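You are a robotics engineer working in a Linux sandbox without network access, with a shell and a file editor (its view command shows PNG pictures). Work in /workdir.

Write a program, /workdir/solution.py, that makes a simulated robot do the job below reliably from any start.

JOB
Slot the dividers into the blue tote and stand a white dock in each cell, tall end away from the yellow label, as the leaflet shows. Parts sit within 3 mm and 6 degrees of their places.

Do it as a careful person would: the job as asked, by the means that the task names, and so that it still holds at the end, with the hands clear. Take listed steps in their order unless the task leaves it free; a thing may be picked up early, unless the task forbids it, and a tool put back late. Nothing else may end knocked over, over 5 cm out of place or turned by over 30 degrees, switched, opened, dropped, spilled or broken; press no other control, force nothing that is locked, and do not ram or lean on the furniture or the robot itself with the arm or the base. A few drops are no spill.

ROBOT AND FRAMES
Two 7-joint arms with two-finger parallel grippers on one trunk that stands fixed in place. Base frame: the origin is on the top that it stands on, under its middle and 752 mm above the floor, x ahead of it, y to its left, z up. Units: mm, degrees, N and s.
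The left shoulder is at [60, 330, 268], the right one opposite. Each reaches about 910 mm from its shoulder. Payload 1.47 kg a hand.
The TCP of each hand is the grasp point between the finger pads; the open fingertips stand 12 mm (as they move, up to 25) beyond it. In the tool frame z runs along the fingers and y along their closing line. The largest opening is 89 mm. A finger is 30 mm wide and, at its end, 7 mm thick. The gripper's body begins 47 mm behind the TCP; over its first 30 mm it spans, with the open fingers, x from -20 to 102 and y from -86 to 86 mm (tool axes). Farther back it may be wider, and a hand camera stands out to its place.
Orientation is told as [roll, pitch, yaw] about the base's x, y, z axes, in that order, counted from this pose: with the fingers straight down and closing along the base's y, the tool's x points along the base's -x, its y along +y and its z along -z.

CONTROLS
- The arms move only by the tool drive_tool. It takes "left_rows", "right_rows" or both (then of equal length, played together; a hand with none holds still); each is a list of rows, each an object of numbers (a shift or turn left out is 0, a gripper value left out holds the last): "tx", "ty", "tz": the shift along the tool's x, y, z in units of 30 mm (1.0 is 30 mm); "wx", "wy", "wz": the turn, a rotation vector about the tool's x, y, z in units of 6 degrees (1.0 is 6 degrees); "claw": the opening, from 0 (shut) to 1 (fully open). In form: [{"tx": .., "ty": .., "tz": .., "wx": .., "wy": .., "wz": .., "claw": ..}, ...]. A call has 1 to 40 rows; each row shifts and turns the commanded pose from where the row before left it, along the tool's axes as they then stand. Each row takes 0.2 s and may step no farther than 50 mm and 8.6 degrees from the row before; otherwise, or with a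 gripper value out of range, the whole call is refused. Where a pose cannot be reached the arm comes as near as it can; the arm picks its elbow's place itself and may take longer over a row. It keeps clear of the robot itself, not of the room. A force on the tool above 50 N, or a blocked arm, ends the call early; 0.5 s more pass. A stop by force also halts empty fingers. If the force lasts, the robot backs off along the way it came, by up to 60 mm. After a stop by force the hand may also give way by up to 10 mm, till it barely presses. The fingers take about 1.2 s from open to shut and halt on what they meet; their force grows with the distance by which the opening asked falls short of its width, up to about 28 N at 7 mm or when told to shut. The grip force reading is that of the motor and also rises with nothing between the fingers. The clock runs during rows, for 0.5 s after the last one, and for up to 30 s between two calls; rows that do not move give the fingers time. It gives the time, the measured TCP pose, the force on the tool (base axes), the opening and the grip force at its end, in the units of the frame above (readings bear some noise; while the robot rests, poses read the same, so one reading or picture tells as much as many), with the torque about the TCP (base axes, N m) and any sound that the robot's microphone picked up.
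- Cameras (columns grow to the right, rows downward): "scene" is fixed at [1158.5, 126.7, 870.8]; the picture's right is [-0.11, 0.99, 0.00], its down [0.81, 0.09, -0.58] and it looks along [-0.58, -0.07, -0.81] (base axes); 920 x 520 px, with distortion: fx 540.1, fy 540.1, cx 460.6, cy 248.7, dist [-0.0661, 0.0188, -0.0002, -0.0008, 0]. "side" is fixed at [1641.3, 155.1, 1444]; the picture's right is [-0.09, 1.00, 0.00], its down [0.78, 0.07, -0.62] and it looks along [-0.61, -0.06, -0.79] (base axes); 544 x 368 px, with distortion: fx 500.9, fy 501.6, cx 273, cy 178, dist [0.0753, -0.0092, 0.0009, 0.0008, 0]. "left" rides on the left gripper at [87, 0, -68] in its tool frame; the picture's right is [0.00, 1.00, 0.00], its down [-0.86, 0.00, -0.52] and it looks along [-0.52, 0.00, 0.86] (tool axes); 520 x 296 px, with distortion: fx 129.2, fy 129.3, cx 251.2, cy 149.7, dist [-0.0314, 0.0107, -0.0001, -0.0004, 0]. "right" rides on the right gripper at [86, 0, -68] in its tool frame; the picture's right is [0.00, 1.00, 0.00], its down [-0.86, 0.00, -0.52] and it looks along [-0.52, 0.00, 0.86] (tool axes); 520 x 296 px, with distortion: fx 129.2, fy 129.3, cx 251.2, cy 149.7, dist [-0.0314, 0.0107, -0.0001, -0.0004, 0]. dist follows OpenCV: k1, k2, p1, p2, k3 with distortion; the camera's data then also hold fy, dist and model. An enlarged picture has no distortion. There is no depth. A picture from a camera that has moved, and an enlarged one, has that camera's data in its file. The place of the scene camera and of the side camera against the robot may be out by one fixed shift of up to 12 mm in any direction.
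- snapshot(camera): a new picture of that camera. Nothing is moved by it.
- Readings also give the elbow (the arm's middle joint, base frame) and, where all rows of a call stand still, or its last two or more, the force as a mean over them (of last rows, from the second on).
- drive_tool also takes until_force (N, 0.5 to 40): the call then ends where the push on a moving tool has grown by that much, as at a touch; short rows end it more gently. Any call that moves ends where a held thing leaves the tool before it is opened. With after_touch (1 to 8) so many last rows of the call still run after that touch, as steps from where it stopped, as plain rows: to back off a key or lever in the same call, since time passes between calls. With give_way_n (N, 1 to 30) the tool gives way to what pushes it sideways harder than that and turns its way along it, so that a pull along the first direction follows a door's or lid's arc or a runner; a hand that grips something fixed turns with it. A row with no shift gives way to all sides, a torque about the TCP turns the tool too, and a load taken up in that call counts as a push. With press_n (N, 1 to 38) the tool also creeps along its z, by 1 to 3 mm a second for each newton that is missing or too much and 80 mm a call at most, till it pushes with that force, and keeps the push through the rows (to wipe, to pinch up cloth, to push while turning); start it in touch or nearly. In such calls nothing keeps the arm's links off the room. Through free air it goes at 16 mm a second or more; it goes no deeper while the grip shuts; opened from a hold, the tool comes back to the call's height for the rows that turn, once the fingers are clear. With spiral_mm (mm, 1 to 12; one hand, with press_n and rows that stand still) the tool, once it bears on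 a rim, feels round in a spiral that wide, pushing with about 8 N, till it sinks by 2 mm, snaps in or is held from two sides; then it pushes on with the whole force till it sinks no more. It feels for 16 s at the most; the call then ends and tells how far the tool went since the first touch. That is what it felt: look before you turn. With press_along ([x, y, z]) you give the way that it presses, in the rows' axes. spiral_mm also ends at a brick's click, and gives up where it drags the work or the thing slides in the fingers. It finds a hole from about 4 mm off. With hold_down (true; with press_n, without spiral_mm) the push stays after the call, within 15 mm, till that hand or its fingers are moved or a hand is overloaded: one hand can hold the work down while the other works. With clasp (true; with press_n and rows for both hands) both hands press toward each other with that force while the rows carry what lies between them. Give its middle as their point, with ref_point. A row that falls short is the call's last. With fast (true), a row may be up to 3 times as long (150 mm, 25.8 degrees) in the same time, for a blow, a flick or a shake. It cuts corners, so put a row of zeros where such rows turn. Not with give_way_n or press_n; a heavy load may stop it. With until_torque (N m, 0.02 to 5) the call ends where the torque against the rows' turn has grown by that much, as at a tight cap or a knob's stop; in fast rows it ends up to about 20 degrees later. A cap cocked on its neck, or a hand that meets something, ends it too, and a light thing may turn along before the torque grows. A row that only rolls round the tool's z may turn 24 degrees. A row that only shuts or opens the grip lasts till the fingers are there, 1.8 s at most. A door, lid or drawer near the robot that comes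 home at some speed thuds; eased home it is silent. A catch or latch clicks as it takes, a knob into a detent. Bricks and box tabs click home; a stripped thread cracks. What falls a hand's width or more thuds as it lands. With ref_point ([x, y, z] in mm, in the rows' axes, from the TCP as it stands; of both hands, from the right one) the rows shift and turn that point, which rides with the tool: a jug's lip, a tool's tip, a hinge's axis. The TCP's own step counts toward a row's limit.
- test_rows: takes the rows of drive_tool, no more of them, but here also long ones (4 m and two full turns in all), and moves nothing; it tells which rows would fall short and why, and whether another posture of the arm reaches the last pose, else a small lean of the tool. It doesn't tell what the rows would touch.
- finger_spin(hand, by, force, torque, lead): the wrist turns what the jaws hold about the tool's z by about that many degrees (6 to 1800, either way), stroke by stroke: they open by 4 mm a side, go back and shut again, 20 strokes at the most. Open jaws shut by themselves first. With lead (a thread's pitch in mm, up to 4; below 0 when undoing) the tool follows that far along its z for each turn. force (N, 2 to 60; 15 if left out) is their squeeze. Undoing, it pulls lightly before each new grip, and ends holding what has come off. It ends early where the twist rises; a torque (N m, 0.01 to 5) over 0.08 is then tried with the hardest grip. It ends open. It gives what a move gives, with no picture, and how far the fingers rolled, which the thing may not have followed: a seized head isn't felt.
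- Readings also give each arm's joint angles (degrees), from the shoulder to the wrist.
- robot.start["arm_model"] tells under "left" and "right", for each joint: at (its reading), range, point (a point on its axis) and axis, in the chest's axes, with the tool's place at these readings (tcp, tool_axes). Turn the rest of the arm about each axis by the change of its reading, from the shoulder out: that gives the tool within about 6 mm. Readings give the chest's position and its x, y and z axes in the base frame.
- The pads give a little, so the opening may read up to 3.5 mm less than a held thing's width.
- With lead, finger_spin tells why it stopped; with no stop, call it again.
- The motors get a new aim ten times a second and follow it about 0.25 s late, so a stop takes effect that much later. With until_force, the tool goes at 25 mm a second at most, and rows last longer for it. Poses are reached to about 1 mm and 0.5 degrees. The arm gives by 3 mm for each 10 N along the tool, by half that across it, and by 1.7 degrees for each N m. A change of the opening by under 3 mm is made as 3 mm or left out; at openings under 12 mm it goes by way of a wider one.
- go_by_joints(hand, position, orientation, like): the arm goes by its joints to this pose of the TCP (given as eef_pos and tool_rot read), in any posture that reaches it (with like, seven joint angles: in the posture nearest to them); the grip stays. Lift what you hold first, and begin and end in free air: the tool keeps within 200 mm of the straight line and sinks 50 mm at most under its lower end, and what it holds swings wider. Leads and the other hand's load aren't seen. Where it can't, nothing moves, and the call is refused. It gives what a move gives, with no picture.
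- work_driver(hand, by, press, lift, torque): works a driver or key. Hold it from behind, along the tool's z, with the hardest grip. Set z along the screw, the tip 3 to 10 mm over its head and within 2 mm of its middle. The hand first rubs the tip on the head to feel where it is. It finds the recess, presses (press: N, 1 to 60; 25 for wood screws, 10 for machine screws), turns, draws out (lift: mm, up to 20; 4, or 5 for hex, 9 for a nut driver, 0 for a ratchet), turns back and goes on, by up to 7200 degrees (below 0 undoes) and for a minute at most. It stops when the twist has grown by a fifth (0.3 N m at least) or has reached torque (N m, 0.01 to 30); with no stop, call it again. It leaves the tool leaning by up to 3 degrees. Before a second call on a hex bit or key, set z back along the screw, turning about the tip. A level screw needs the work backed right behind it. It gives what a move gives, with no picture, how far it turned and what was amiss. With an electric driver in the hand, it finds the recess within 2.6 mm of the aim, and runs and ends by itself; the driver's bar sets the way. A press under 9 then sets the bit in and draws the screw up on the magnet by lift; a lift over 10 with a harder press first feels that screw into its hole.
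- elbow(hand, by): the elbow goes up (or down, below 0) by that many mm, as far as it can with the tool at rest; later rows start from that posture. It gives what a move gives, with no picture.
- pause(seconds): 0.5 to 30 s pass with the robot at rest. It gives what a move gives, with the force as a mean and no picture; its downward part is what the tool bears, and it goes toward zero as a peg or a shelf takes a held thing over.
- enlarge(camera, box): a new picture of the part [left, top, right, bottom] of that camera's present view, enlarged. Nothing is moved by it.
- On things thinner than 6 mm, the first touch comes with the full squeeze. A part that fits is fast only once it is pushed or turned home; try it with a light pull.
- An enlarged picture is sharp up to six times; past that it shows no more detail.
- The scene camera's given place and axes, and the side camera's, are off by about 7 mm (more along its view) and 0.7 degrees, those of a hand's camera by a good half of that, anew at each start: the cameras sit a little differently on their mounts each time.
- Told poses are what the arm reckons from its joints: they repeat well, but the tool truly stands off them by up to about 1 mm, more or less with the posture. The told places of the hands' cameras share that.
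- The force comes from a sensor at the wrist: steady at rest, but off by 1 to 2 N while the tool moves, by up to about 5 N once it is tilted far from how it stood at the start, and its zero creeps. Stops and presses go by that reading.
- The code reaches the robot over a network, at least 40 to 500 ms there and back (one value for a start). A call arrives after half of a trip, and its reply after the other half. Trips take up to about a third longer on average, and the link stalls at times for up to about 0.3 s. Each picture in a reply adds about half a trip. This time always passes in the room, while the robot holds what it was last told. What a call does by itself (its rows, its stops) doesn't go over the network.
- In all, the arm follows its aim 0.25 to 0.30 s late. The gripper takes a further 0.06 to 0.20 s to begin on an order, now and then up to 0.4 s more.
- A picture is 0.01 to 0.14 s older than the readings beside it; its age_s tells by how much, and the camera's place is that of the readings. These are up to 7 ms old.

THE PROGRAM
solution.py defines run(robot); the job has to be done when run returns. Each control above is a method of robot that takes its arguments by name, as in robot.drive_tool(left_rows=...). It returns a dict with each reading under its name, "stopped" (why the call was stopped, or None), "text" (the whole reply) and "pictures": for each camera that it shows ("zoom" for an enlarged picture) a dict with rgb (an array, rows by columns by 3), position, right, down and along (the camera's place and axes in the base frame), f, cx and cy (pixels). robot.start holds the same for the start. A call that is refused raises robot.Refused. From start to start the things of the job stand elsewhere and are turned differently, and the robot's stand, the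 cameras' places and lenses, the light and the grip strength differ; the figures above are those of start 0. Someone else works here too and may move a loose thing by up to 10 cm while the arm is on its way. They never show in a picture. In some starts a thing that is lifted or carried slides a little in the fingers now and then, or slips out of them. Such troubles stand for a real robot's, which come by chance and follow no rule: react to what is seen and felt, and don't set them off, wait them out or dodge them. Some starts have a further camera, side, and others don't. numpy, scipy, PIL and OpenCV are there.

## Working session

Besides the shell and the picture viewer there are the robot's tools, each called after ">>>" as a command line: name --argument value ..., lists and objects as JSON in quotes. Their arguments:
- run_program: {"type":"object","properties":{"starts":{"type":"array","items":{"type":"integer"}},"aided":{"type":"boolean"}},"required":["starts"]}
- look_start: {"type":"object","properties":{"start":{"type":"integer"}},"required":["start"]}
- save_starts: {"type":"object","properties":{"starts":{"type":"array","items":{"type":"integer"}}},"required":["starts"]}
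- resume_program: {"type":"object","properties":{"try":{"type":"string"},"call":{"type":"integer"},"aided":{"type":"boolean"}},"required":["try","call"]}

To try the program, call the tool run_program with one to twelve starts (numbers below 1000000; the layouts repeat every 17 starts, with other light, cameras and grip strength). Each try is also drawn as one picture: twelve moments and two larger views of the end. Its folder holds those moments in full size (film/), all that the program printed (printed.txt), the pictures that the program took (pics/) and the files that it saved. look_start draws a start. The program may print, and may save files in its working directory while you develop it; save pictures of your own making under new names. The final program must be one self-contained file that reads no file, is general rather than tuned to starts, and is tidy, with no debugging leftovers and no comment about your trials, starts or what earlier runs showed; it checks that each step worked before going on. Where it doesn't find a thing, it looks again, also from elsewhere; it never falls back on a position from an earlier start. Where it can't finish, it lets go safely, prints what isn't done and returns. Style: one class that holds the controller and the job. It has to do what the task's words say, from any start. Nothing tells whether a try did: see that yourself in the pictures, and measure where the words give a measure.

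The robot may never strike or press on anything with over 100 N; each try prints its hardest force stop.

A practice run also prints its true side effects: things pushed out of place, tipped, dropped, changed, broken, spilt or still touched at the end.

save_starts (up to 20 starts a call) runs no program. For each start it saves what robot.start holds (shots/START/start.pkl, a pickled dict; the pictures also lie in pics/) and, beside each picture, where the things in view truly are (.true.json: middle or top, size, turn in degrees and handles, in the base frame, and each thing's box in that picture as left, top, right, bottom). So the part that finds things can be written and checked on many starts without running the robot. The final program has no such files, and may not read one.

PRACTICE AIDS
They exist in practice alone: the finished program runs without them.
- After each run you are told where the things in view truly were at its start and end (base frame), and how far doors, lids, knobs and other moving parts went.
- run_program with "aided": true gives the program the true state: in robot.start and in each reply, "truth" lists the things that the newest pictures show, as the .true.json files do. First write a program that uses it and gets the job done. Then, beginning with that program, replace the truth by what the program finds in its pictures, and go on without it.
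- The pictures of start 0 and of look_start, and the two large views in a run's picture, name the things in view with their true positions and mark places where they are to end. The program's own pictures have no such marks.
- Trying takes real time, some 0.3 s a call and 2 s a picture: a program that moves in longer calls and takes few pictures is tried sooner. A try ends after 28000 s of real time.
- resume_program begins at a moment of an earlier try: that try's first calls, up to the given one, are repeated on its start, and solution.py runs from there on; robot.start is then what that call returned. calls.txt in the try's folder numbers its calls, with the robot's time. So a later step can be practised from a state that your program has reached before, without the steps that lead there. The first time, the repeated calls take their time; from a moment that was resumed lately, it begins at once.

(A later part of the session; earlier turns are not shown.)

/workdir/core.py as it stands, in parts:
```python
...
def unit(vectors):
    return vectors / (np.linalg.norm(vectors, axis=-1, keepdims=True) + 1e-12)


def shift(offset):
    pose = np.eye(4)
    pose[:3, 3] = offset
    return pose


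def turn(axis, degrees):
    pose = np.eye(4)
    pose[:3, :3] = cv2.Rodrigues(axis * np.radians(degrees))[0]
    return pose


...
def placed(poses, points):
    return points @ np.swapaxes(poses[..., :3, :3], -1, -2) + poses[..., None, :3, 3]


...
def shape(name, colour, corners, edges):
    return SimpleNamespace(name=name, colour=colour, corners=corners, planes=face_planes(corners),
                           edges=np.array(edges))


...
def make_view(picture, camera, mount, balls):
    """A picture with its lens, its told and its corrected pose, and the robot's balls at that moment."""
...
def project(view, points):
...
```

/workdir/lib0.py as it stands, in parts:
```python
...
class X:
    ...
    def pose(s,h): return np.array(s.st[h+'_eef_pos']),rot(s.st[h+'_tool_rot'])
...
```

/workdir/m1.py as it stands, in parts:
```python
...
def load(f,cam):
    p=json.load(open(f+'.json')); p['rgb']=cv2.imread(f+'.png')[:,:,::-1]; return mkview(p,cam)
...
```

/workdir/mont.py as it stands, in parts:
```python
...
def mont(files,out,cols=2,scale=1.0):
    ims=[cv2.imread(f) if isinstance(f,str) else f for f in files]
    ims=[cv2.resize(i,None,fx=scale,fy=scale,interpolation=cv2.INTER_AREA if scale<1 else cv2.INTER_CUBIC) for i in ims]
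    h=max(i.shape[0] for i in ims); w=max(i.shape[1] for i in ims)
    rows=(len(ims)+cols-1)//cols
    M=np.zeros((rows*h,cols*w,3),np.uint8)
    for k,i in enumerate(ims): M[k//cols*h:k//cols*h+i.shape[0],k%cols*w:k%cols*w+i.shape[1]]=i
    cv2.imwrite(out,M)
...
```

```bash
cd /workdir && cat src/b_vision.py && cat kin0.py && cat lib0.py | head -150
```

```text
# ---------------------------------------------------------------- pictures

def make_view(picture, camera, mount, balls):
    """A picture with its lens, its told and its corrected pose, and the robot's balls at that moment."""
    told = shift(picture["position"])
    told[:3, :3] = Rotation.from_matrix(np.c_[picture["right"], picture["down"], picture["along"]]).as_matrix()
    return SimpleNamespace(
        camera=camera, rgb=np.asarray(picture["rgb"], np.float32), told=told, pose=told @ motion(mount),
        focal=np.array([picture["f"], picture.get("fy", picture["f"])]), dist=picture.get("dist"),
        centre=np.array([picture["cx"], picture["cy"]]) - 0.5, balls=balls, cache={})


def project(view, points):
    local = (points - view.pose[:3, 3]) @ view.pose[:3, :3]
    flat = np.clip(local[..., :2] / np.maximum(local[..., 2:], 1e-3), -5, 5)
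    if view.dist is not None:
        k1, k2, p1, p2, k3 = view.dist
        square = (flat ** 2).sum(-1, keepdims=True)
        gain = 1 + square * (k1 + square * (k2 + square * k3)) + 2 * (flat @ [p2, p1])[..., None]
        flat = flat * gain + square * [p2, p1]
    return flat * view.focal + view.centre


def sample(image, pixels):
    """The image's values at an array of pixels with two leading axes; zero outside it."""
    return cv2.remap(image, pixels.astype(np.float32), None, cv2.INTER_LINEAR)


def channel(view, colour):
    """An image in which things of that colour are bright."""
    if colour not in view.cache:
        red, green, blue = np.moveaxis(view.rgb, 2, 0)
        view.cache[colour] = {
            "white": lambda: view.rgb.mean(2) - 0.6 * np.abs(cv2.GaussianBlur(red - blue, (0, 0), 0.7)),
            "blue": lambda: blue - red,
            "tan": lambda: 200 * np.maximum(red - blue, 0) / (red + blue + 20),
            "yellow": lambda: 200 * (green - blue - 2 * np.abs(red - green)) / (green + blue + 20),
            "black": lambda: -blue}[colour]()
    return view.cache[colour]


def falls(image, blur):
    """For each pixel the way in which the image falls; its length nears 1 on a clear edge."""
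    smooth = cv2.GaussianBlur(image, (0, 0), blur)
    slope = -np.dstack(np.gradient(smooth)[::-1]) * np.hypot(blur, 1)
    return slope / (np.linalg.norm(slope, axis=2, keepdims=True) + 4)


def in_sight(view, points, solids):
    """Which points lie in the picture, with neither the robot nor one of the solids in front of them."""
    eye, pixels = view.pose[:3, 3], project(view, points)
    seen = ((pixels > 3) & (pixels < np.array(view.rgb.shape[1::-1]) - 4)).all(1)
    depths, rays = np.linalg.norm(points - eye, axis=1), unit(points - eye)
    balls = view.balls[np.linalg.norm(view.balls[:, :3] - eye, axis=1) > view.balls[:, 3] + 12]
    along = rays @ (balls[:, :3] - eye).T
    across = ((balls[:, :3] - eye) ** 2).sum(1) - along ** 2
    seen &= ~((across < balls[:, 3] ** 2) & (along > 0) & (along < depths[:, None])).any(1)
    if len(solids):
        rates = np.einsum("ri,spi->rsp", rays, solids[..., :3]) + 1e-9
        crossings = -(solids[..., :3] @ eye + solids[..., 3]) / rates
        enter, leave = np.where(rates < 0, crossings, 0).max(2), np.where(rates > 0, crossings, 1e9).min(2)
        seen &= ~((enter < leave) & (enter < depths[:, None] - 4)).any(1)
    return seen


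def outline(kind, pose, view, solids):
    """The shape's edge samples that show in the view, with the ways in which the picture falls across them."""
    points, tangents, normal, outward, other_normal, other_outward = np.moveaxis(kind.edges, 1, 0)
    to_eye = unit(placed(inverse(pose), view.pose[None, :3, 3]) - points)
    first, second = (normal * to_eye).sum(1) > 0, (other_normal * to_eye).sum(1) > 0
    lighter = (normal - other_normal) @ pose[2, :3]
    outward = np.where((first & (~second | (lighter > 0)))[:, None], outward, other_outward)
    shown = (first ^ second) | (first & second & (np.abs(lighter) > 0.5) & (kind.colour == "white"))
    shown[shown] = in_sight(view, placed(pose, points[shown]), solids)
    points, tangents, outward = points[shown], tangents[shown], outward[shown]
    pixels, ahead, beyond = project(view, placed(pose, np.array([points, points + tangents, points + outward])))
    across = unit(ahead - pixels) @ [[0, 1], [-1, 0]]
    across *= np.sign(((beyond - pixels) * across).sum(1))[:, None]
    scale = view.focal[0] / np.linalg.norm(pose[:3, 3] - view.pose[:3, 3])
    return SimpleNamespace(view=view, points=points, pixels=pixels, across=across, scale=scale)


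def outlines(kind, pose, views, solids):
    return [line for line in (outline(kind, pose, view, solids) for view in views) if len(line.points) > 3]


def agreement(kind, poses, lines, blur):
    """How well the outlines lie on edges of the pictures (up to 1) for each pose, at a blur in mm."""
    total, count = np.zeros(len(poses)), 10
    for line in lines:
        key = kind.colour, 2 ** int(np.clip(np.round(np.log2(blur * line.scale)), 0, 3))
        if key not in line.view.cache:
            line.view.cache[key] = falls(channel(line.view, kind.colour), key[1]).astype(np.float32)
        found = sample(line.view.cache[key], project(line.view, placed(poses, line.points)))
        total += np.einsum("pei,ei->p", found, line.across)
        count += len(line.points)
    return total / count


def score(kind, pose, views, solids):
    return agreement(kind, pose[None], outlines(kind, pose, views, solids), 0.7)[0]


def search(kind, pose, spread, views, solids, rounds=7, count=250):
    """Narrows a cloud of poses, spread so widely in the shape's own axes, down on the pictures' edges."""
    random = np.random.default_rng(0)
    mean, scatter = np.zeros(6), np.diag(np.square(spread) + 1e-6)
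    for index in range(rounds):
        if index % 2 == 0:
            lines = outlines(kind, pose @ motion(mean), views, solids)
        steps = np.vstack([mean, random.multivariate_normal(mean, scatter, count)])
        blur = max(0.7, 0.5 * np.median(spread[:3]) * 0.65 ** index)
        best = steps[np.argsort(-agreement(kind, pose @ motion(steps), lines, blur))[:count // 16]]
        mean, scatter = best[:count // 40].mean(0), 0.8 * np.cov(best.T) + 0.15 * scatter
    return pose @ motion(mean)


def edge_pixels(kind, line, reach):
    """The outline's samples that have a clear edge within reach pixels, moved on to that edge."""
    offsets = np.arange(-reach - 2, reach + 2.1, 0.25)
    sideways = np.arange(-2, 3)[:, None] * (line.across @ [[0, 1], [-1, 0]])[:, None, None]
    grid = line.pixels[:, None, None] + offsets[:, None, None] * line.across[:, None, None] + sideways
    profiles = map_coordinates(channel(line.view, kind.colour), [grid[..., 1], grid[..., 0]], order=1, mode="nearest")
    slopes = -4 * gaussian_filter1d(profiles.mean(2), 2.5, axis=1, order=1)
    peaks = slopes[:, 8:-8].argmax(1) + 8
    before, top, after = (slopes[np.arange(len(peaks)), peaks + k] for k in (-1, 0, 1))
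    clear = (top > 2.5) & (top > before) & (top > after)
    moves = offsets[peaks] + 0.125 * (before - after) / np.minimum(before - 2 * top + after, -1e-9)
    return SimpleNamespace(view=line.view, points=line.points[clear], across=line.across[clear], scale=line.scale,
                           pixels=(line.pixels + moves[:, None] * line.across)[clear])


def misses(line, pose):
    return ((project(line.view, placed(pose, line.points)) - line.pixels) * line.across).sum(1)


def polish(kind, pose, spread, views, solids, prior=None):
    """Fits a pose that is nearly right to the edges; it is held to prior within spread."""
    prior = pose if prior is None else prior
    step = step_between(prior, pose)
    for reach in (2.0, 1.0):
        lines = [edge_pixels(kind, line, max(1.5, reach * line.scale))
                 for line in outlines(kind, prior @ motion(step), views, solids)]

        def residuals(trial):
            errors = [misses(line, prior @ motion(trial)) / max(1.0, 0.6 * line.scale) for line in lines]
            return np.concatenate([soften(error) for error in errors] + [trial / np.maximum(spread, 0.01)])

        step = least_squares(residuals, step, max_nfev=12).x
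    return prior @ motion(step)


def soften(errors):
    """Errors that grow only slowly beyond 1, so that stray edges count for little."""
    return np.sign(errors) * np.sqrt(np.log1p(errors ** 2))


def match(kind, rest, view, frame, half_size, count):
    """The likeliest poses of a shape that rests so on the frame's plane, found by its top face in one view."""
    pitch, radius = 2.0, int(np.abs(kind.corners[:, :2]).max() * 0.75) + 4
    points, _, normal, outward, other_normal, other_outward = np.moveaxis(kind.edges, 1, 0)
    first, second = normal @ rest[2, :3] > 0.8, other_normal @ rest[2, :3] > 0.8
    points = placed(rest, np.vstack([points[first], points[second]]))
    outward = np.vstack([outward[first], other_outward[second]]) @ rest[:3, :3].T
    xs, ys = (np.arange(-half, half, pitch) for half in half_size)
    grid = np.dstack([*np.meshgrid(xs, ys), np.full((len(ys), len(xs)), points[:, 2].mean())])
    scale = view.focal[0] / np.linalg.norm(frame[:3, 3] - view.pose[:3, 3])
    smooth = cv2.GaussianBlur(channel(view, kind.colour), (0, 0), max(0.3, 0.7 * scale))
    slopes = cv2.split(falls(sample(smooth, project(view, placed(frame, grid))), 1.0).astype(np.float32))
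    best, best_yaw = np.zeros(grid.shape[:2], np.float32), np.zeros(grid.shape[:2])
    for yaw in np.linspace(0, 360, 3 * radius // 2, endpoint=False):
        kernel = np.zeros((2 * radius + 1, 2 * radius + 1, 2), np.float32)
        cells = np.round(placed(turn(Z, yaw), points)[:, :2] / pitch).astype(int) + radius
        np.add.at(kernel, (cells[:, 1], cells[:, 0]), placed(turn(Z, yaw), outward)[:, :2] / len(points))
        fit = sum(cv2.filter2D(slope, -1, part) for slope, part in zip(slopes, cv2.split(kernel)))
        best_yaw[fit > best] = yaw
        best = np.maximum(best, fit)
    peaks = np.argwhere((best == cv2.dilate(best, np.ones((radius, radius)))) & (best > 0.25))
    peaks = sorted(map(tuple, peaks), key=lambda peak: -best[peak])[:count]
    return [(best[i, j], frame @ shift([xs[j], ys[i], 0]) @ turn(Z, best_yaw[i, j]) @ rest) for i, j in peaks]


def axrot(a,t):
    K=np.array([[0,-a[2],a[1]],[a[2],0,-a[0]],[-a[1],a[0],0]])
    return np.eye(3)+np.sin(t)*K+(1-np.cos(t))*K@K
class Kin:
    def __init__(s,start,h):
        m=start['arm_model'][h]; s.at=np.array(m['at']); s.c=np.array(start['chest position'])
        s.P=np.array(m['point'])+s.c; s.A=np.array(m['axis']); s.A/=np.linalg.norm(s.A,axis=1)[:,None]
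        s.tcp=np.array(m['tcp'])+s.c; s.R=Rot.from_matrix(np.array(m['tool_axes']).T).as_matrix(); s.rng=np.array(m['range']); s.sg=1 if h=='right' else -1
    def fk(s,q):
        R=np.eye(3); t=np.zeros(3); P=[];A=[]
        for i in range(7):
            P.append(R@s.P[i]+t); A.append(R@s.A[i])
            Ri=axrot(s.A[i],np.radians(q[i]-s.at[i])); t=t+R@(s.P[i]-Ri@s.P[i]); R=R@Ri
        return R@s.tcp+t,R@s.R,np.array(P),np.array(A)
    def ik(s,p,R,q,w=np.ones(7),n=60):
        q=np.array(q,float)
        for _ in range(n):
            p0,Ra,P,A=s.fk(q)
            e=np.r_[(p-p0)/300,Rot.from_matrix(R@Ra.T).as_rotvec()]
            if np.linalg.norm(e)<1e-5: break
            J=np.vstack([np.cross(A,p0-P).T/300,A.T])*w
            d=w*(J.T@np.linalg.solve(J@J.T+1e-4*np.eye(6),e)); d*=min(1,0.3/np.abs(d).max())
            q+=np.degrees(d)
        return q,np.linalg.norm(e)
    def nice(s,p,R):
        p=np.array(p,float); az=np.degrees(np.arctan2(*(p-s.P[0])[1::-1])); yaw=np.degrees(np.arctan2(-R[0,1],R[1,1]))
        q,e=s.ik(p,R,[s.sg*az,20,0,100,0,60,s.sg*((az-yaw)%360-180)],np.array([1,1,0,1,1,1,1.]))
        q[6]=(q[6]+180)%360-180
        return q,e
import pickle, time
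import numpy as np
from scipy.spatial.transform import Rotation as Rot
R0=np.diag([-1.,1,-1])
def rot(rpy): return Rot.from_euler('xyz',rpy,degrees=True).as_matrix()@R0
def rpy(R): return Rot.from_matrix(R@R0).as_euler('xyz',degrees=True)
class X:
    def __init__(s,robot):
        s.r=robot; s.st=dict(robot.start); s.log=[]
    def pose(s,h): return np.array(s.st[h+'_eef_pos']),rot(s.st[h+'_tool_rot'])
    def call(s,name,**k):
        t=time.time(); r=getattr(s.r,name)(**k); s.st.update({a:b for a,b in r.items() if a!='pictures'}); s.dt=time.time()-t
        return r
    def rows(s,h,p,R,step=30,claw=None):
        p0,Ra=s.pose(h); p=np.array(p,float)
        w=Rot.from_matrix(Ra.T@R).as_rotvec()
        n=int(max(1,np.ceil(np.linalg.norm(p-p0)/step),np.ceil(np.degrees(np.linalg.norm(w))/8)))
        out=[]
        for i in range(n):
            Ri=Ra@Rot.from_rotvec(w*i/n).as_matrix()
            d=Ri.T@(p-p0)/n/30; a=np.degrees(w)/n/6
            row=dict(tx=d[0],ty=d[1],tz=d[2],wx=a[0],wy=a[1],wz=a[2])
            if claw is not None: row['claw']=claw
            out.append({k:float(v) for k,v in row.items()})
        return out
    def move(s,h,p,o,step=30,claw=None,**k):
        R=rot(o) if np.ndim(o)==1 else o
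        r=s.call('drive_tool',**{h+'_rows':s.rows(h,p,R,step,claw)},**k)
        print('move',h,np.round(p,1),np.round(rpy(R),1),'->',r[h+'_eef_pos'],r[h+'_tool_rot'],r[h+'_joint angles'],r[h+'_elbow'],'F',r[h+'_wrist_force'],r[h+'_opening'],r['stopped'],'t',r['t'],'real %.1f'%s.dt,list(r['pictures']))
        return r
    def claw(s,h,mm,n=1):
        r=s.call('drive_tool',**{h+'_rows':[{'claw':mm/89}]+[{}]*n})
        print('claw',mm,r[h+'_opening'],r[h+'_finger_force'],r[h+'_eef_pos'],r[h+'_wrist_force'],r['t'])
        return r
    def snap(s,cam,tag,box=None):
        if box is None: r=s.call('snapshot',camera=cam); p=r['pictures'][cam]
        else: r=s.call('enlarge',camera=cam,box=[int(b) for b in box]); p=r['pictures']['zoom']
        s.log.append(dict(tag=tag,cam=cam,box=box,pic=p,st={k:v for k,v in s.st.items() if k not in('pictures','text')}))
        print('snap',len(s.log)-1,cam,tag,'real %.1f'%s.dt)
        return p
    def zoom_at(s,cam,P,tag,z=6):
        c=s.r.start['pictures'][cam]; d=np.array(P)-c['position']
        x=d@c['right']/(d@c['along']); y=d@c['down']/(d@c['along'])
        u=c['cx']+c['f']*x; v=c['cy']+c['f']*y; H,W=c['rgb'].shape[:2]
        return s.snap(cam,tag,[u-W/z/2,v-H/z/2,u+W/z/2,v+H/z/2])
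    def save(s): pickle.dump(s.log,open('log.pkl','wb'))
def axrot(a,t):
    K=np.array([[0,-a[2],a[1]],[a[2],0,-a[0]],[-a[1],a[0],0]])
    return np.eye(3)+np.sin(t)*K+(1-np.cos(t))*K@K
class Kin:
    def __init__(s,start,h):
        m=start['arm_model'][h]; s.at=np.array(m['at']); s.c=np.array(start['chest position'])
        s.P=np.array(m['point'])+s.c; s.A=np.array(m['axis']); s.A/=np.linalg.norm(s.A,axis=1)[:,None]
        s.tcp=np.array(m['tcp'])+s.c; s.R=Rot.from_matrix(np.array(m['tool_axes']).T).as_matrix(); s.rng=np.array(m['range']); s.sg=1 if h=='right' else -1
    def fk(s,q):
        R=np.eye(3); t=np.zeros(3); P=[];A=[]
        for i in range(7):
            P.append(R@s.P[i]+t); A.append(R@s.A[i])
            Ri=axrot(s.A[i],np.radians(q[i]-s.at[i])); t=t+R@(s.P[i]-Ri@s.P[i]); R=R@Ri
        return R@s.tcp+t,R@s.R,np.array(P),np.array(A)
    def ik(s,p,R,q,w=np.ones(7),n=60):
        q=np.array(q,float)
        for _ in range(n):
            p0,Ra,P,A=s.fk(q)
            e=np.r_[(p-p0)/300,Rot.from_matrix(R@Ra.T).as_rotvec()]
            if np.linalg.norm(e)<1e-5: break
            J=np.vstack([np.cross(A,p0-P).T/300,A.T])*w
            d=w*(J.T@np.linalg.solve(J@J.T+1e-4*np.eye(6),e)); d*=min(1,0.3/np.abs(d).max())
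            q+=np.degrees(d)
        return q,np.linalg.norm(e)
    def nice(s,p,R):
        p=np.array(p,float); az=np.degrees(np.arctan2(*(p-s.P[0])[1::-1])); yaw=np.degrees(np.arctan2(-R[0,1],R[1,1]))
        q,e=s.ik(p,R,[s.sg*az,20,0,100,0,60,s.sg*((az-yaw)%360-180)],np.array([1,1,0,1,1,1,1.]))
        q[6]=(q[6]+180)%360-180
        return q,e
```

View /workdir/start0/pics/000_scene.png

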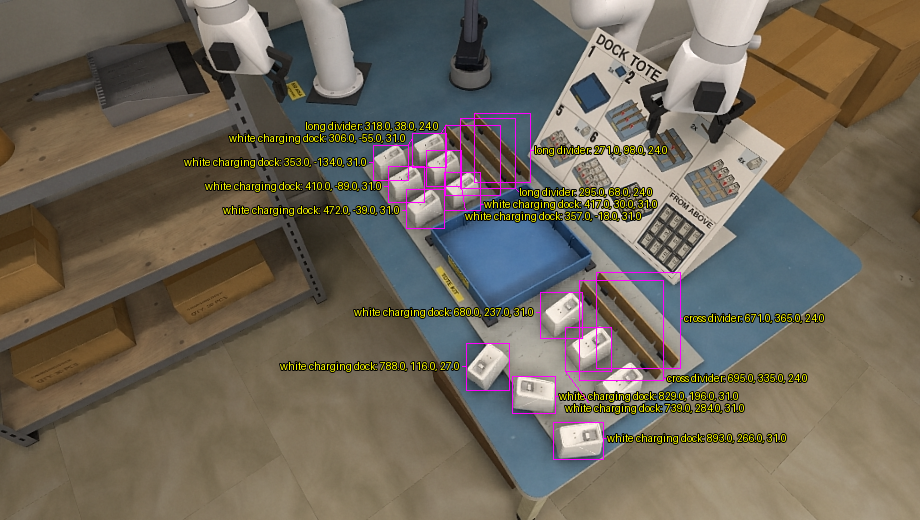

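```bash
cd /workdir && cat t1.py tt.py lm.py mont.py; python3 -c "
import pickle,numpy as np
np.set_printoptions(precision=1,suppress=True,linewidth=200)
s=pickle.load(open('shots/0/start.pkl','rb'))
print(s.keys())
for h in ('left','right'):
    for k,v in s['arm_model'][h].items(): print(h,k,v)
L=pickle.load(open('layouts.pkl','rb'))
print(type(L), L[0].keys() if hasattr(L[0],'keys') else [type(x) for x in L[0]])
"; cat solution.py | tail -70
```

```text
from core import *
import pickle,time,glob,sys
from tt import truth
np.set_printoptions(precision=1,suppress=True,linewidth=200)
NOB=np.zeros((0,4)); NOS=np.zeros((0,6,4))
def true_tote(T):
    a=np.mean([t['centre'] for t in T[:2]],0); b=np.mean([t['centre'] for t in T[3:5]],0)
    return shift((a+b)/2)@turn(Z,np.degrees(np.arctan2(*(b-a)[1::-1])))@shift([0,-83,-17])
def yaw(T): return np.degrees(np.arctan2(T[1,0],T[0,0]))
if __name__=='__main__':
  out={}
  for i in range(17):
    st=pickle.load(open(f'shots/{i}/start.pkl','rb')); T=truth(i); F=true_tote(T); t0=time.time()
    v=make_view(st['pictures']['scene'],'scene',np.zeros(6),NOB)
    c=match(TOTE,np.eye(4),v,shift([550,0,3]),(450,650),2)
    P=c[0][1]; P=min((P@turn(Z,a) for a in (0,90,180,270)),key=lambda p:apart(p,F)[1])
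    P=search(TOTE,P,[3,3,3,.3,.3,1.5],[v],NOS); P=polish(TOTE,P,[5,5,5,.5,.5,2],[v],NOS); t1=time.time()
    s0=score(TOTE,P,[v],NOS); e=step_between(F,P); v.pose=F@inverse(P)@v.pose
    Lf=F@shift([14,198,TABLE])@turn(Z,2); Lf=search(LEAFLET,Lf,[20,20,2,1,.3,4],[v],NOS,10)
    D=match(DOCK,resting(DOCK,4),v,F,(480,280),14)
    known=[np.array(t['centre']) for t in T[5:]]
    d=[min(np.linalg.norm(p[:2,3]-k[:2]) for k in known) for s,p in D]
    new=[(s,p) for (s,p),x in zip(D,d) if x>20]
    print(i,'tote %.2f %.2f %.2f'%(c[0][0],c[1][0] if len(c)>1 else 0,s0),'leaf',step_between(F,Lf)[[0,1,2,3,5]],'%.2f'%score(LEAFLET,Lf,[v],NOS),'docks',sum(x<20 for x in d),'min %.2f'%min(s for (s,p),x in zip(D,d) if x<20),[round(float(s),2) for s,p in new],new[0][1][:2,3],round(yaw(new[0][1])),'%.1f %.1f'%(t1-t0,time.time()-t1))
    out[i]=dict(F=F,docks=[shift(t['centre'])@turn(Z,t['yaw']) for t in T[5:]]+[new[0][1]],leaf=Lf)
  pickle.dump(out,open('layouts.pkl','wb'))
import json,glob,numpy as np
def truth(i):
    out=[]
    for f in sorted(glob.glob(f'shots/{i}/pics/*.true.json')):
        for t in json.load(open(f))['things']:
            if not any(t['name']==o['name'] and t.get('centre')==o.get('centre') for o in out): out.append(t)
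    return out
if __name__=='__main__':
  for i in range(17):
    T=truth(i)
    print('START',i,len(T), set(t['name'] for t in T))
    L=[t for t in T if t['name']=='long divider']; C=[t for t in T if t['name']=='cross divider']
    print('  L',[(t['centre'],t['yaw'],t['tilt']) for t in L])
    print('  C',[(t['centre'],t['yaw'],t['tilt']) for t in C])
    print('  D',[(*[int(x) for x in t['centre']],int(t['yaw']),t['tilt']) for t in T if 'dock' in t['name']])
    print('  sizes',set((t['name'],tuple(t['size'])) for t in T))
import sys,pickle
from mont import mont
L=pickle.load(open(sys.argv[1]+'/log.pkl','rb'))
mont([L[int(i)]['pic']['rgb'][:,:,::-1].copy() for i in sys.argv[5:]],sys.argv[2],int(sys.argv[3]),float(sys.argv[4]))
import sys,cv2,numpy as np
def mont(files,out,cols=2,scale=1.0):
    ims=[cv2.imread(f) if isinstance(f,str) else f for f in files]
    ims=[cv2.resize(i,None,fx=scale,fy=scale,interpolation=cv2.INTER_AREA if scale<1 else cv2.INTER_CUBIC) for i in ims]
    h=max(i.shape[0] for i in ims); w=max(i.shape[1] for i in ims)
    rows=(len(ims)+cols-1)//cols
    M=np.zeros((rows*h,cols*w,3),np.uint8)
    for k,i in enumerate(ims): M[k//cols*h:k//cols*h+i.shape[0],k%cols*w:k%cols*w+i.shape[1]]=i
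    cv2.imwrite(out,M)
if __name__=='__main__':
    mont(sys.argv[4:],sys.argv[1],int(sys.argv[2]),float(sys.argv[3]))
dict_keys(['stopped', 'text', 't', 'left_eef_pos', 'left_tool_rot', 'left_wrist_force', 'left_wrist_torque', 'left_opening', 'left_finger_force', 'left_joint angles', 'left_elbow', 'right_eef_pos', 'right_tool_rot', 'right_wrist_force', 'right_wrist_torque', 'right_opening', 'right_finger_force', 'right_joint angles', 'right_elbow', 'chest position', 'chest axes', 'pictures', 'arm_model'])
left at [-27.08, -15.09, 15.75, 125.92, 4.35, 68.77, 166.46]
left range [[-175.0, 175.0], [-116.0, 118.0], [-175.0, 175.0], [-3.0, 181.0], [-175.0, 175.0], [-95.0, 178.0], [-175.0, 175.0]]
left point [[60.0, 330.0, 0.0], [60.0, 330.0, 0.0], [-7.9, 295.3, 282.9], [42.0, 304.8, 296.1], [381.0, 379.8, 243.6], [381.0, 379.8, 243.6], [454.8, 397.4, 146.5]]
left axis [[0.0, 0.0, -1.0], [-0.4553, 0.8903, 0.0], [0.2317, 0.1185, -0.9655], [-0.2049, 0.9762, 0.0706], [-0.9061, -0.2165, 0.3635], [-0.2324, 0.9726, -0.0001], [0.0015, 0.0004, 1.0]]
left slides [False, False, False, False, False, False, False]
left tcp [454.6, 397.3, -3.3]
left tool_axes [[-1.0, 0.0017, 0.0015], [0.0017, 1.0, -0.0004], [-0.0015, -0.0004, -1.0]]
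right at [49.73, -27.86, -42.03, 129.89, -19.12, 72.52, -162.84]
right range [[-175.0, 175.0], [-116.0, 118.0], [-175.0, 175.0], [-3.0, 181.0], [-175.0, 175.0], [-95.0, 178.0], [-175.0, 175.0]]
right point [[60.0, -330.0, 0.0], [60.0, -330.0, 0.0], [-28.5, -434.5, 259.1], [20.6, -430.9, 277.3], [361.3, -352.4, 244.2], [361.3, -352.4, 244.2], [433.9, -330.0, 147.1]]
right axis [[0.0, 0.0, 1.0], [-0.763, 0.6464, 0.0], [-0.3021, -0.3566, 0.8841], [-0.1842, 0.9317, 0.3129], [0.9114, 0.2812, -0.3006], [-0.2947, 0.9556, 0.0005], [-0.0004, 0.0004, -1.0]]
right slides [False, False, False, False, False, False, False]
right tcp [433.8, -329.9, -2.7]
right tool_axes [[-1.0, 0.0004, 0.0004], [0.0004, 1.0, 0.0004], [-0.0004, 0.0004, -1.0]]
<class 'dict'> dict_keys(['F', 'docks', 'leaf'])
    def zoom_at(s,cam,P,tag,z=6):
        c=s.r.start['pictures'][cam]; d=np.array(P)-c['position']
        x=d@c['right']/(d@c['along']); y=d@c['down']/(d@c['along'])
        u=c['cx']+c['f']*x; v=c['cy']+c['f']*y; H,W=c['rgb'].shape[:2]
        return s.snap(cam,tag,[u-W/z/2,v-H/z/2,u+W/z/2,v+H/z/2])
    def save(s): pickle.dump(s.log,open('log.pkl','wb'))
def axrot(a,t):
    K=np.array([[0,-a[2],a[1]],[a[2],0,-a[0]],[-a[1],a[0],0]])
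    return np.eye(3)+np.sin(t)*K+(1-np.cos(t))*K@K
class Kin:
    def __init__(s,start,h):
        m=start['arm_model'][h]; s.at=np.array(m['at']); s.c=np.array(start['chest position'])
        s.P=np.array(m['point'])+s.c; s.A=np.array(m['axis']); s.A/=np.linalg.norm(s.A,axis=1)[:,None]
        s.tcp=np.array(m['tcp'])+s.c; s.R=Rot.from_matrix(np.array(m['tool_axes']).T).as_matrix(); s.rng=np.array(m['range']); s.sg=1 if h=='right' else -1
    def fk(s,q):
        R=np.eye(3); t=np.zeros(3); P=[];A=[]
        for i in range(7):
            P.append(R@s.P[i]+t); A.append(R@s.A[i])
            Ri=axrot(s.A[i],np.radians(q[i]-s.at[i])); t=t+R@(s.P[i]-Ri@s.P[i]); R=R@Ri
        return R@s.tcp+t,R@s.R,np.array(P),np.array(A)
    def ik(s,p,R,q,w=np.ones(7),n=60):
        q=np.array(q,float)
        for _ in range(n):
            p0,Ra,P,A=s.fk(q)
            e=np.r_[(p-p0)/300,Rot.from_matrix(R@Ra.T).as_rotvec()]
            if np.linalg.norm(e)<1e-5: break
            J=np.vstack([np.cross(A,p0-P).T/300,A.T])*w
            d=w*(J.T@np.linalg.solve(J@J.T+1e-4*np.eye(6),e)); d*=min(1,0.3/np.abs(d).max())
            q+=np.degrees(d)
        return q,np.linalg.norm(e)
    def nice(s,p,R):
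        p=np.array(p,float); az=np.degrees(np.arctan2(*(p-s.P[0])[1::-1])); yaw=np.degrees(np.arctan2(-R[0,1],R[1,1]))
        q,e=s.ik(p,R,[s.sg*az,20,0,100,0,60,s.sg*((az-yaw)%360-180)],np.array([1,1,0,1,1,1,1.]))
        q[6]=(q[6]+180)%360-180
        return q,e
import sys
def run(robot):
    sys.stdout=open('log.txt','w')
    try: run2(robot)
    finally: sys.stdout.close(); sys.stdout=sys.__stdout__
def run2(robot):
    x=X(robot); h='right'; K=Kin(robot.start,h); z0=robot.start['truth'][0]['foot_top_z'][0]
    def go(p,o,K=K,h=h):
        p=np.add(p,[0,0,z0]); q,e=K.nice(p,rot(o))
        try:
            r=x.call('go_by_joints',hand=h,position=[float(v) for v in p],orientation=[float(v) for v in o],like=[float(v) for v in q])
            print('GO',p,o,r[h+'_eef_pos'],r[h+'_opening'],r['stopped'],r['t'],[l for l in r['text'].split('\n') if not l.startswith(('left','right','chest','t:'))])
        except robot.Refused as ex: print('REFUSED',p,o,ex); x.move(h,p,o)
    def mv(p,o,**k): return x.move(h,np.add(p,[0,0,z0]),o,**k)
    def tr(i,tag):
        x.call('snapshot',camera='scene'); T=x.st['truth']; p,R=x.pose(h)
        print('TRUTH',tag,i,len(T),T[i]['centre'],T[i]['yaw'],T[i]['tilt'],'rel',np.round(R.T@(T[i]['centre']-p)),x.st['right_opening'],x.st['t']); return T[i]
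    go([300,500,420],[0,0,90],Kin(robot.start,'left'),'left')
    go([480,-230,300],[0,0,-90])
    for p,o in (([500,-190,130],[0,0,-90]),([500,-190,130],[0,0,-180]),([500,-190,130],[0,0,90]),([600,-220,130],[0,0,90]),([400,-220,130],[0,0,90]),([520,-190,130],[0,0,-10]),([520,-190,130],[0,25,-10]),([480,-190,130],[0,-20,-180]),([500,-220,130],[25,0,-90]),([500,-220,130],[-25,0,-90]),([600,-220,130],[0,0,-90]),([400,-220,130],[0,0,-90]),([500,-160,80],[0,0,-90])):
        go(p,o); x.snap(h,'cal',[60,0,442,217])
    x.snap(h,'f',[165,160,338,259])
    def carry(i,off,gy,zt,op,dst,dy):
        t=tr(i,'before'); c=np.array(t['centre'][:2]); go([*(c+off),130],[0,0,gy+t['yaw']]); x.claw(h,op)
        t2=tr(i,'hover')
        if t2['centre']!=t['centre']: print('MOVED'); x.snap('scene','moved'); return
        mv([*(c+off),zt+24.4],[0,0,gy+t['yaw']]); x.claw(h,0); tr(i,'shut')
        mv([*(c+off),130],[0,0,gy+t['yaw']],step=15); tr(i,'lifted')
        (go if i%2 else mv)([*dst,130],[0,0,dy]); tr(i,'carried'); x.snap(h,'held%d'%i,[60,0,442,217]); x.snap(h,'held%d'%i,[165,110,338,209]); x.zoom_at('scene',x.pose(h)[0]-[0,0,25],'held%d'%i,3.5)
        mv([*dst,zt+24.4+45],[0,0,dy]); mv([*dst,zt+24.4],[0,0,dy],step=4,until_force=5); tr(i,'down')
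        x.claw(h,x.st['right_opening']+7); mv([*dst,130],[0,0,dy]); tr(i,'left')
    for i,u in enumerate((-51.4,0,51.4)): carry(i,[0,0],180,18,22,(500+u,-195),-90)
    for i,v in ((3,36.7),(4,-36.7)): carry(i,[-25.7,0],180,18,22,(474.3,-195+v),180)
    for k,i in enumerate((5,8,9,11,14,12)): carry(i,[0,3],-90,35,60,(500+51.4*(k%4-1.5),-192+73.4*(1-k//4)),-90)
    x.save()
```

```bash
cd /workdir && cat > src/c_arm.py <<'EOF'
# ---------------------------------------------------------------- the arms

FINGERS_DOWN = np.diag([-1.0, 1.0, -1.0, 1.0])
WIDEST = 88.9


def arm_model(start, hand):
    model, chest = start["arm_model"][hand], np.array(start["chest position"])
    tool = shift(chest + model["tcp"])
    tool[:3, :3] = Rotation.from_matrix(np.transpose(model["tool_axes"])).as_matrix()
    return SimpleNamespace(at=np.array(model["at"]), limits=np.array(model["range"]), points=chest + model["point"],
                           axes=unit(np.array(model["axis"])), tool=tool, sign=1 if hand == "right" else -1)


def skeleton(arm, joints):
    """The tool's pose, and a point on each joint's axis with that axis."""
    moves = [np.eye(4)]
    for point, axis, angle in zip(arm.points, arm.axes, joints - arm.at):
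        swing = turn(axis, angle)
        swing[:3, 3] = point - swing[:3, :3] @ point
        moves.append(moves[-1] @ swing)
    moves = np.array(moves[1:])
    return (moves[-1] @ arm.tool, np.einsum("jab,jb->ja", moves[:, :3, :3], arm.points) + moves[:, :3, 3],
            np.einsum("jab,jb->ja", moves[:, :3, :3], arm.axes))


def solve(arm, pose, joints, free=np.ones(7)):
    """The joint angles that reach a pose with the least motion of the free joints, or None."""
    for _ in range(40):
        tool, points, axes = skeleton(arm, joints)
        error = np.r_[(pose[:3, 3] - tool[:3, 3]) / 300, cv2.Rodrigues(pose[:3, :3] @ tool[:3, :3].T)[0].ravel()]
        if error @ error < 1e-7:
            inside = (joints > arm.limits[:, 0] + 2) & (joints < arm.limits[:, 1] - 2)
            return joints if inside.all() else None
        rates = np.vstack([np.cross(axes, tool[:3, 3] - points).T / 300, axes.T]) * free
        change = rates.T @ np.linalg.solve(rates @ rates.T + 1e-4 * np.eye(6), error)
        joints = joints + np.degrees(change) * min(1, 0.3 / np.abs(change).max())
    return None


def posture(arm, pose, swivel=0):
    """Joint angles for a pose with the elbow up and the upper arm rolled by swivel, or None."""
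    reach = pose[:3, 3] - 247 * pose[:3, 2] - arm.points[0]
    bearing = np.degrees(np.arctan2(reach[1], reach[0]))
    roll = np.degrees(np.arctan2(reach @ pose[:3, 1], reach @ pose[:3, 0]))
    guess = np.array([arm.sign * (bearing - swivel / 2), 20, arm.sign * swivel, 100, 0, 60, -arm.sign * roll])
    return solve(arm, pose, guess, np.array([1, 1, 0, 1, 1, 1, 1]))


def fingertip(opening):
    """How far the fingertips stand beyond the TCP."""
    return np.sqrt(55 ** 2 - (opening / 2 - 9) ** 2) - 30


def beads(start, end, radius, count):
    return np.c_[np.linspace(start, end, count), np.full(count, radius)]


def hand_balls(opening):
    """The gripper and its camera as balls [x, y, z, radius] in the tool's frame."""
    pad, tip = opening / 2, fingertip(opening)
    half = np.vstack([
        beads((-12, pad + 3.5, tip - 3), (12, pad + 3.5, tip - 3), 3.5, 5),
        beads((-12, pad + 3.5, tip - 10), (12, pad + 3.5, tip - 10), 3.5, 5),
        beads((-9, pad + 7, tip - 20), (9, pad + 7, tip - 20), 7, 3),
        beads((-9, pad + 8, tip - 32), (9, pad + 8, tip - 32), 8, 3),
        beads((0, pad + 15, tip - 48), (0, pad + 26, tip - 62), 15, 2),
        beads((0, pad + 26, tip - 62), (0, 35, -90), 16, 3),
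        beads((87, 14, -80), (50, 14, -100), 22, 2)])
    return np.vstack([half, half * [1, -1, 1, 1], beads((0, 0, -100), (0, 0, -245), 50, 4), [[-35, 0, -95, 32]]])


def moved_balls(pose, balls):
    return np.c_[placed(pose, balls[:, :3]), balls[:, 3]]


def arm_balls(arm, joints, tool_balls):
    """The arm from its shoulder on, with what is given in the tool's frame, as balls."""
    tool, (shoulder, _, upper, elbow, wrist, _, _), axes = skeleton(arm, joints)
    forearm = wrist - 290 * arm.sign * axes[4]
    return np.vstack([
        beads(shoulder + 70 * axes[1], shoulder + 0.6 * (upper - shoulder), 50, 6),
        beads(shoulder + 0.7 * (upper - shoulder), elbow, 50, 3),
        beads(elbow - 55 * axes[3], wrist + 0.6 * (forearm - wrist), 50, 4),
        beads(wrist + 0.4 * (forearm - wrist), wrist + 45 * axes[5], 48, 3), [np.r_[wrist, 48]],
        moved_balls(tool, tool_balls)])


EOF
cat > build.sh <<'EOF'
#!/bin/sh
cd /workdir; cat src/a_*.py src/b_*.py src/c_*.py > core.py
EOF
chmod +x build.sh; ./build.sh
cat > t2.py <<'EOF'
from core import *
import pickle,sys
from mont import mont
ims=[]
for i,cam in ((9,'scene'),(3,'scene'),(5,'scene'),(1,'scene')):
    st=pickle.load(open(f'shots/{i}/start.pkl','rb'))
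    v=make_view(st['pictures'][cam],cam,np.zeros(6),np.zeros((0,4)))
    im=st['pictures'][cam]['rgb'][:,:,::-1].copy()
    m=np.zeros(im.shape[:2],np.uint8)
    for h in ('left','right'):
        a=arm_model(st,h); B=arm_balls(a,a.at,hand_balls(88.9))
        for b in B:
            p=project(v,b[:3]); d=(b[:3]-v.pose[:3,3])@v.pose[:3,2]
            cv2.circle(m,tuple(int(x) for x in p.round()),int(b[3]*v.focal[0]/d),255,-1)
        print(posture(a,a.tool).round(),a.at)
    cv2.drawContours(im,cv2.findContours(m,cv2.RETR_LIST,cv2.CHAIN_APPROX_NONE)[0],-1,(0,0,255),1)
    ims.append(im)
mont(ims,'v/a.png',2,1)
EOF
python3 t2.py
```

```text
Traceback (most recent call last):
  File "/workdir/t2.py", line 15, in <module>
    print(posture(a,a.tool).round(),a.at)
          ^^^^^^^^^^^^^^^^^^^^^^^
AttributeError: 'NoneType' object has no attribute 'round'
```

View /workdir/v/a.png

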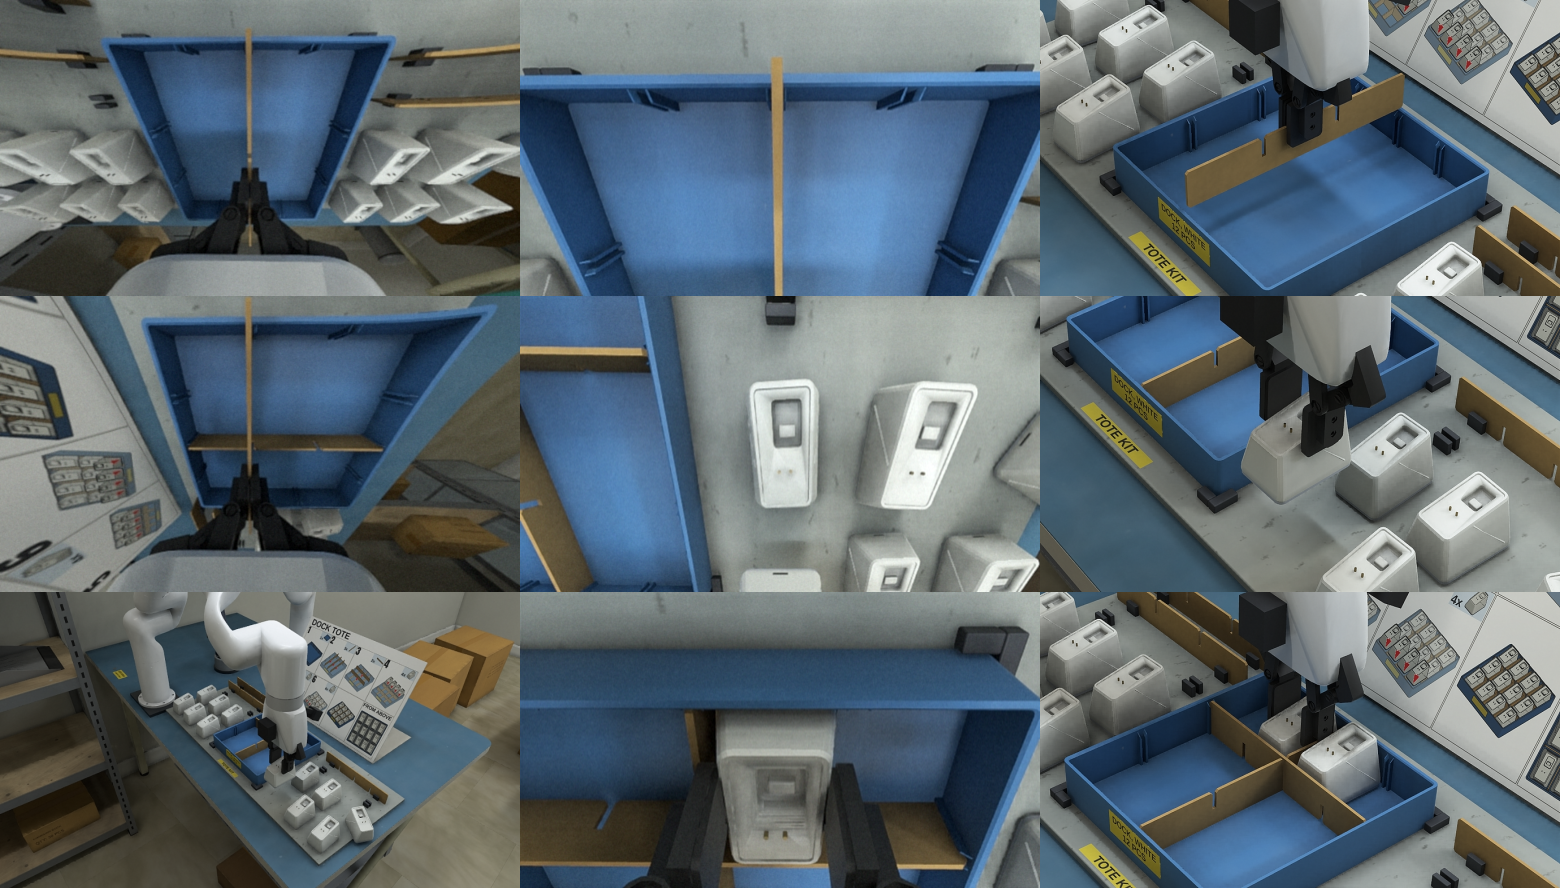

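```bash
cd /workdir && sed -i 's/print(posture(a,a.tool).round(),a.at)/print([None if q is None else q.round().tolist() for q in (posture(a,a.tool@turn(Z,60)),posture(a,a.tool@turn(Z,-100),30))])/' t2.py && rm v/a.png && python3 t2.py
```

```text
[[7.0, -16.0, 0.0, 127.0, 0.0, 69.0, 127.0], [40.0, -19.0, -30.0, 126.0, -10.0, 70.0, -65.0]]
[[36.0, -17.0, 0.0, 119.0, 0.0, 79.0, -84.0], [-0.0, -20.0, 30.0, 118.0, 10.0, 80.0, 106.0]]
[[39.0, 8.0, 0.0, 97.0, 0.0, 74.0, 159.0], [67.0, 10.0, -30.0, 97.0, 5.0, 74.0, -44.0]]
[[-1.0, -26.0, 0.0, 129.0, -0.0, 76.0, -121.0], [-39.0, -30.0, 30.0, 129.0, 15.0, 78.0, 64.0]]
[[23.0, -39.0, 0.0, 141.0, -0.0, 78.0, 142.0], [65.0, -46.0, -30.0, 140.0, -21.0, 83.0, -34.0]]
[[-0.0, -20.0, 0.0, 128.0, -0.0, 72.0, -120.0], [-36.0, -24.0, 30.0, 128.0, 12.0, 74.0, 69.0]]
[[-7.0, -38.0, 0.0, 131.0, -0.0, 86.0, 113.0], [41.0, -46.0, -30.0, 130.0, -21.0, 92.0, -62.0]]
[[42.0, 13.0, 0.0, 85.0, -0.0, 82.0, -78.0], [17.0, 14.0, 30.0, 85.0, -7.0, 83.0, 127.0]]
```

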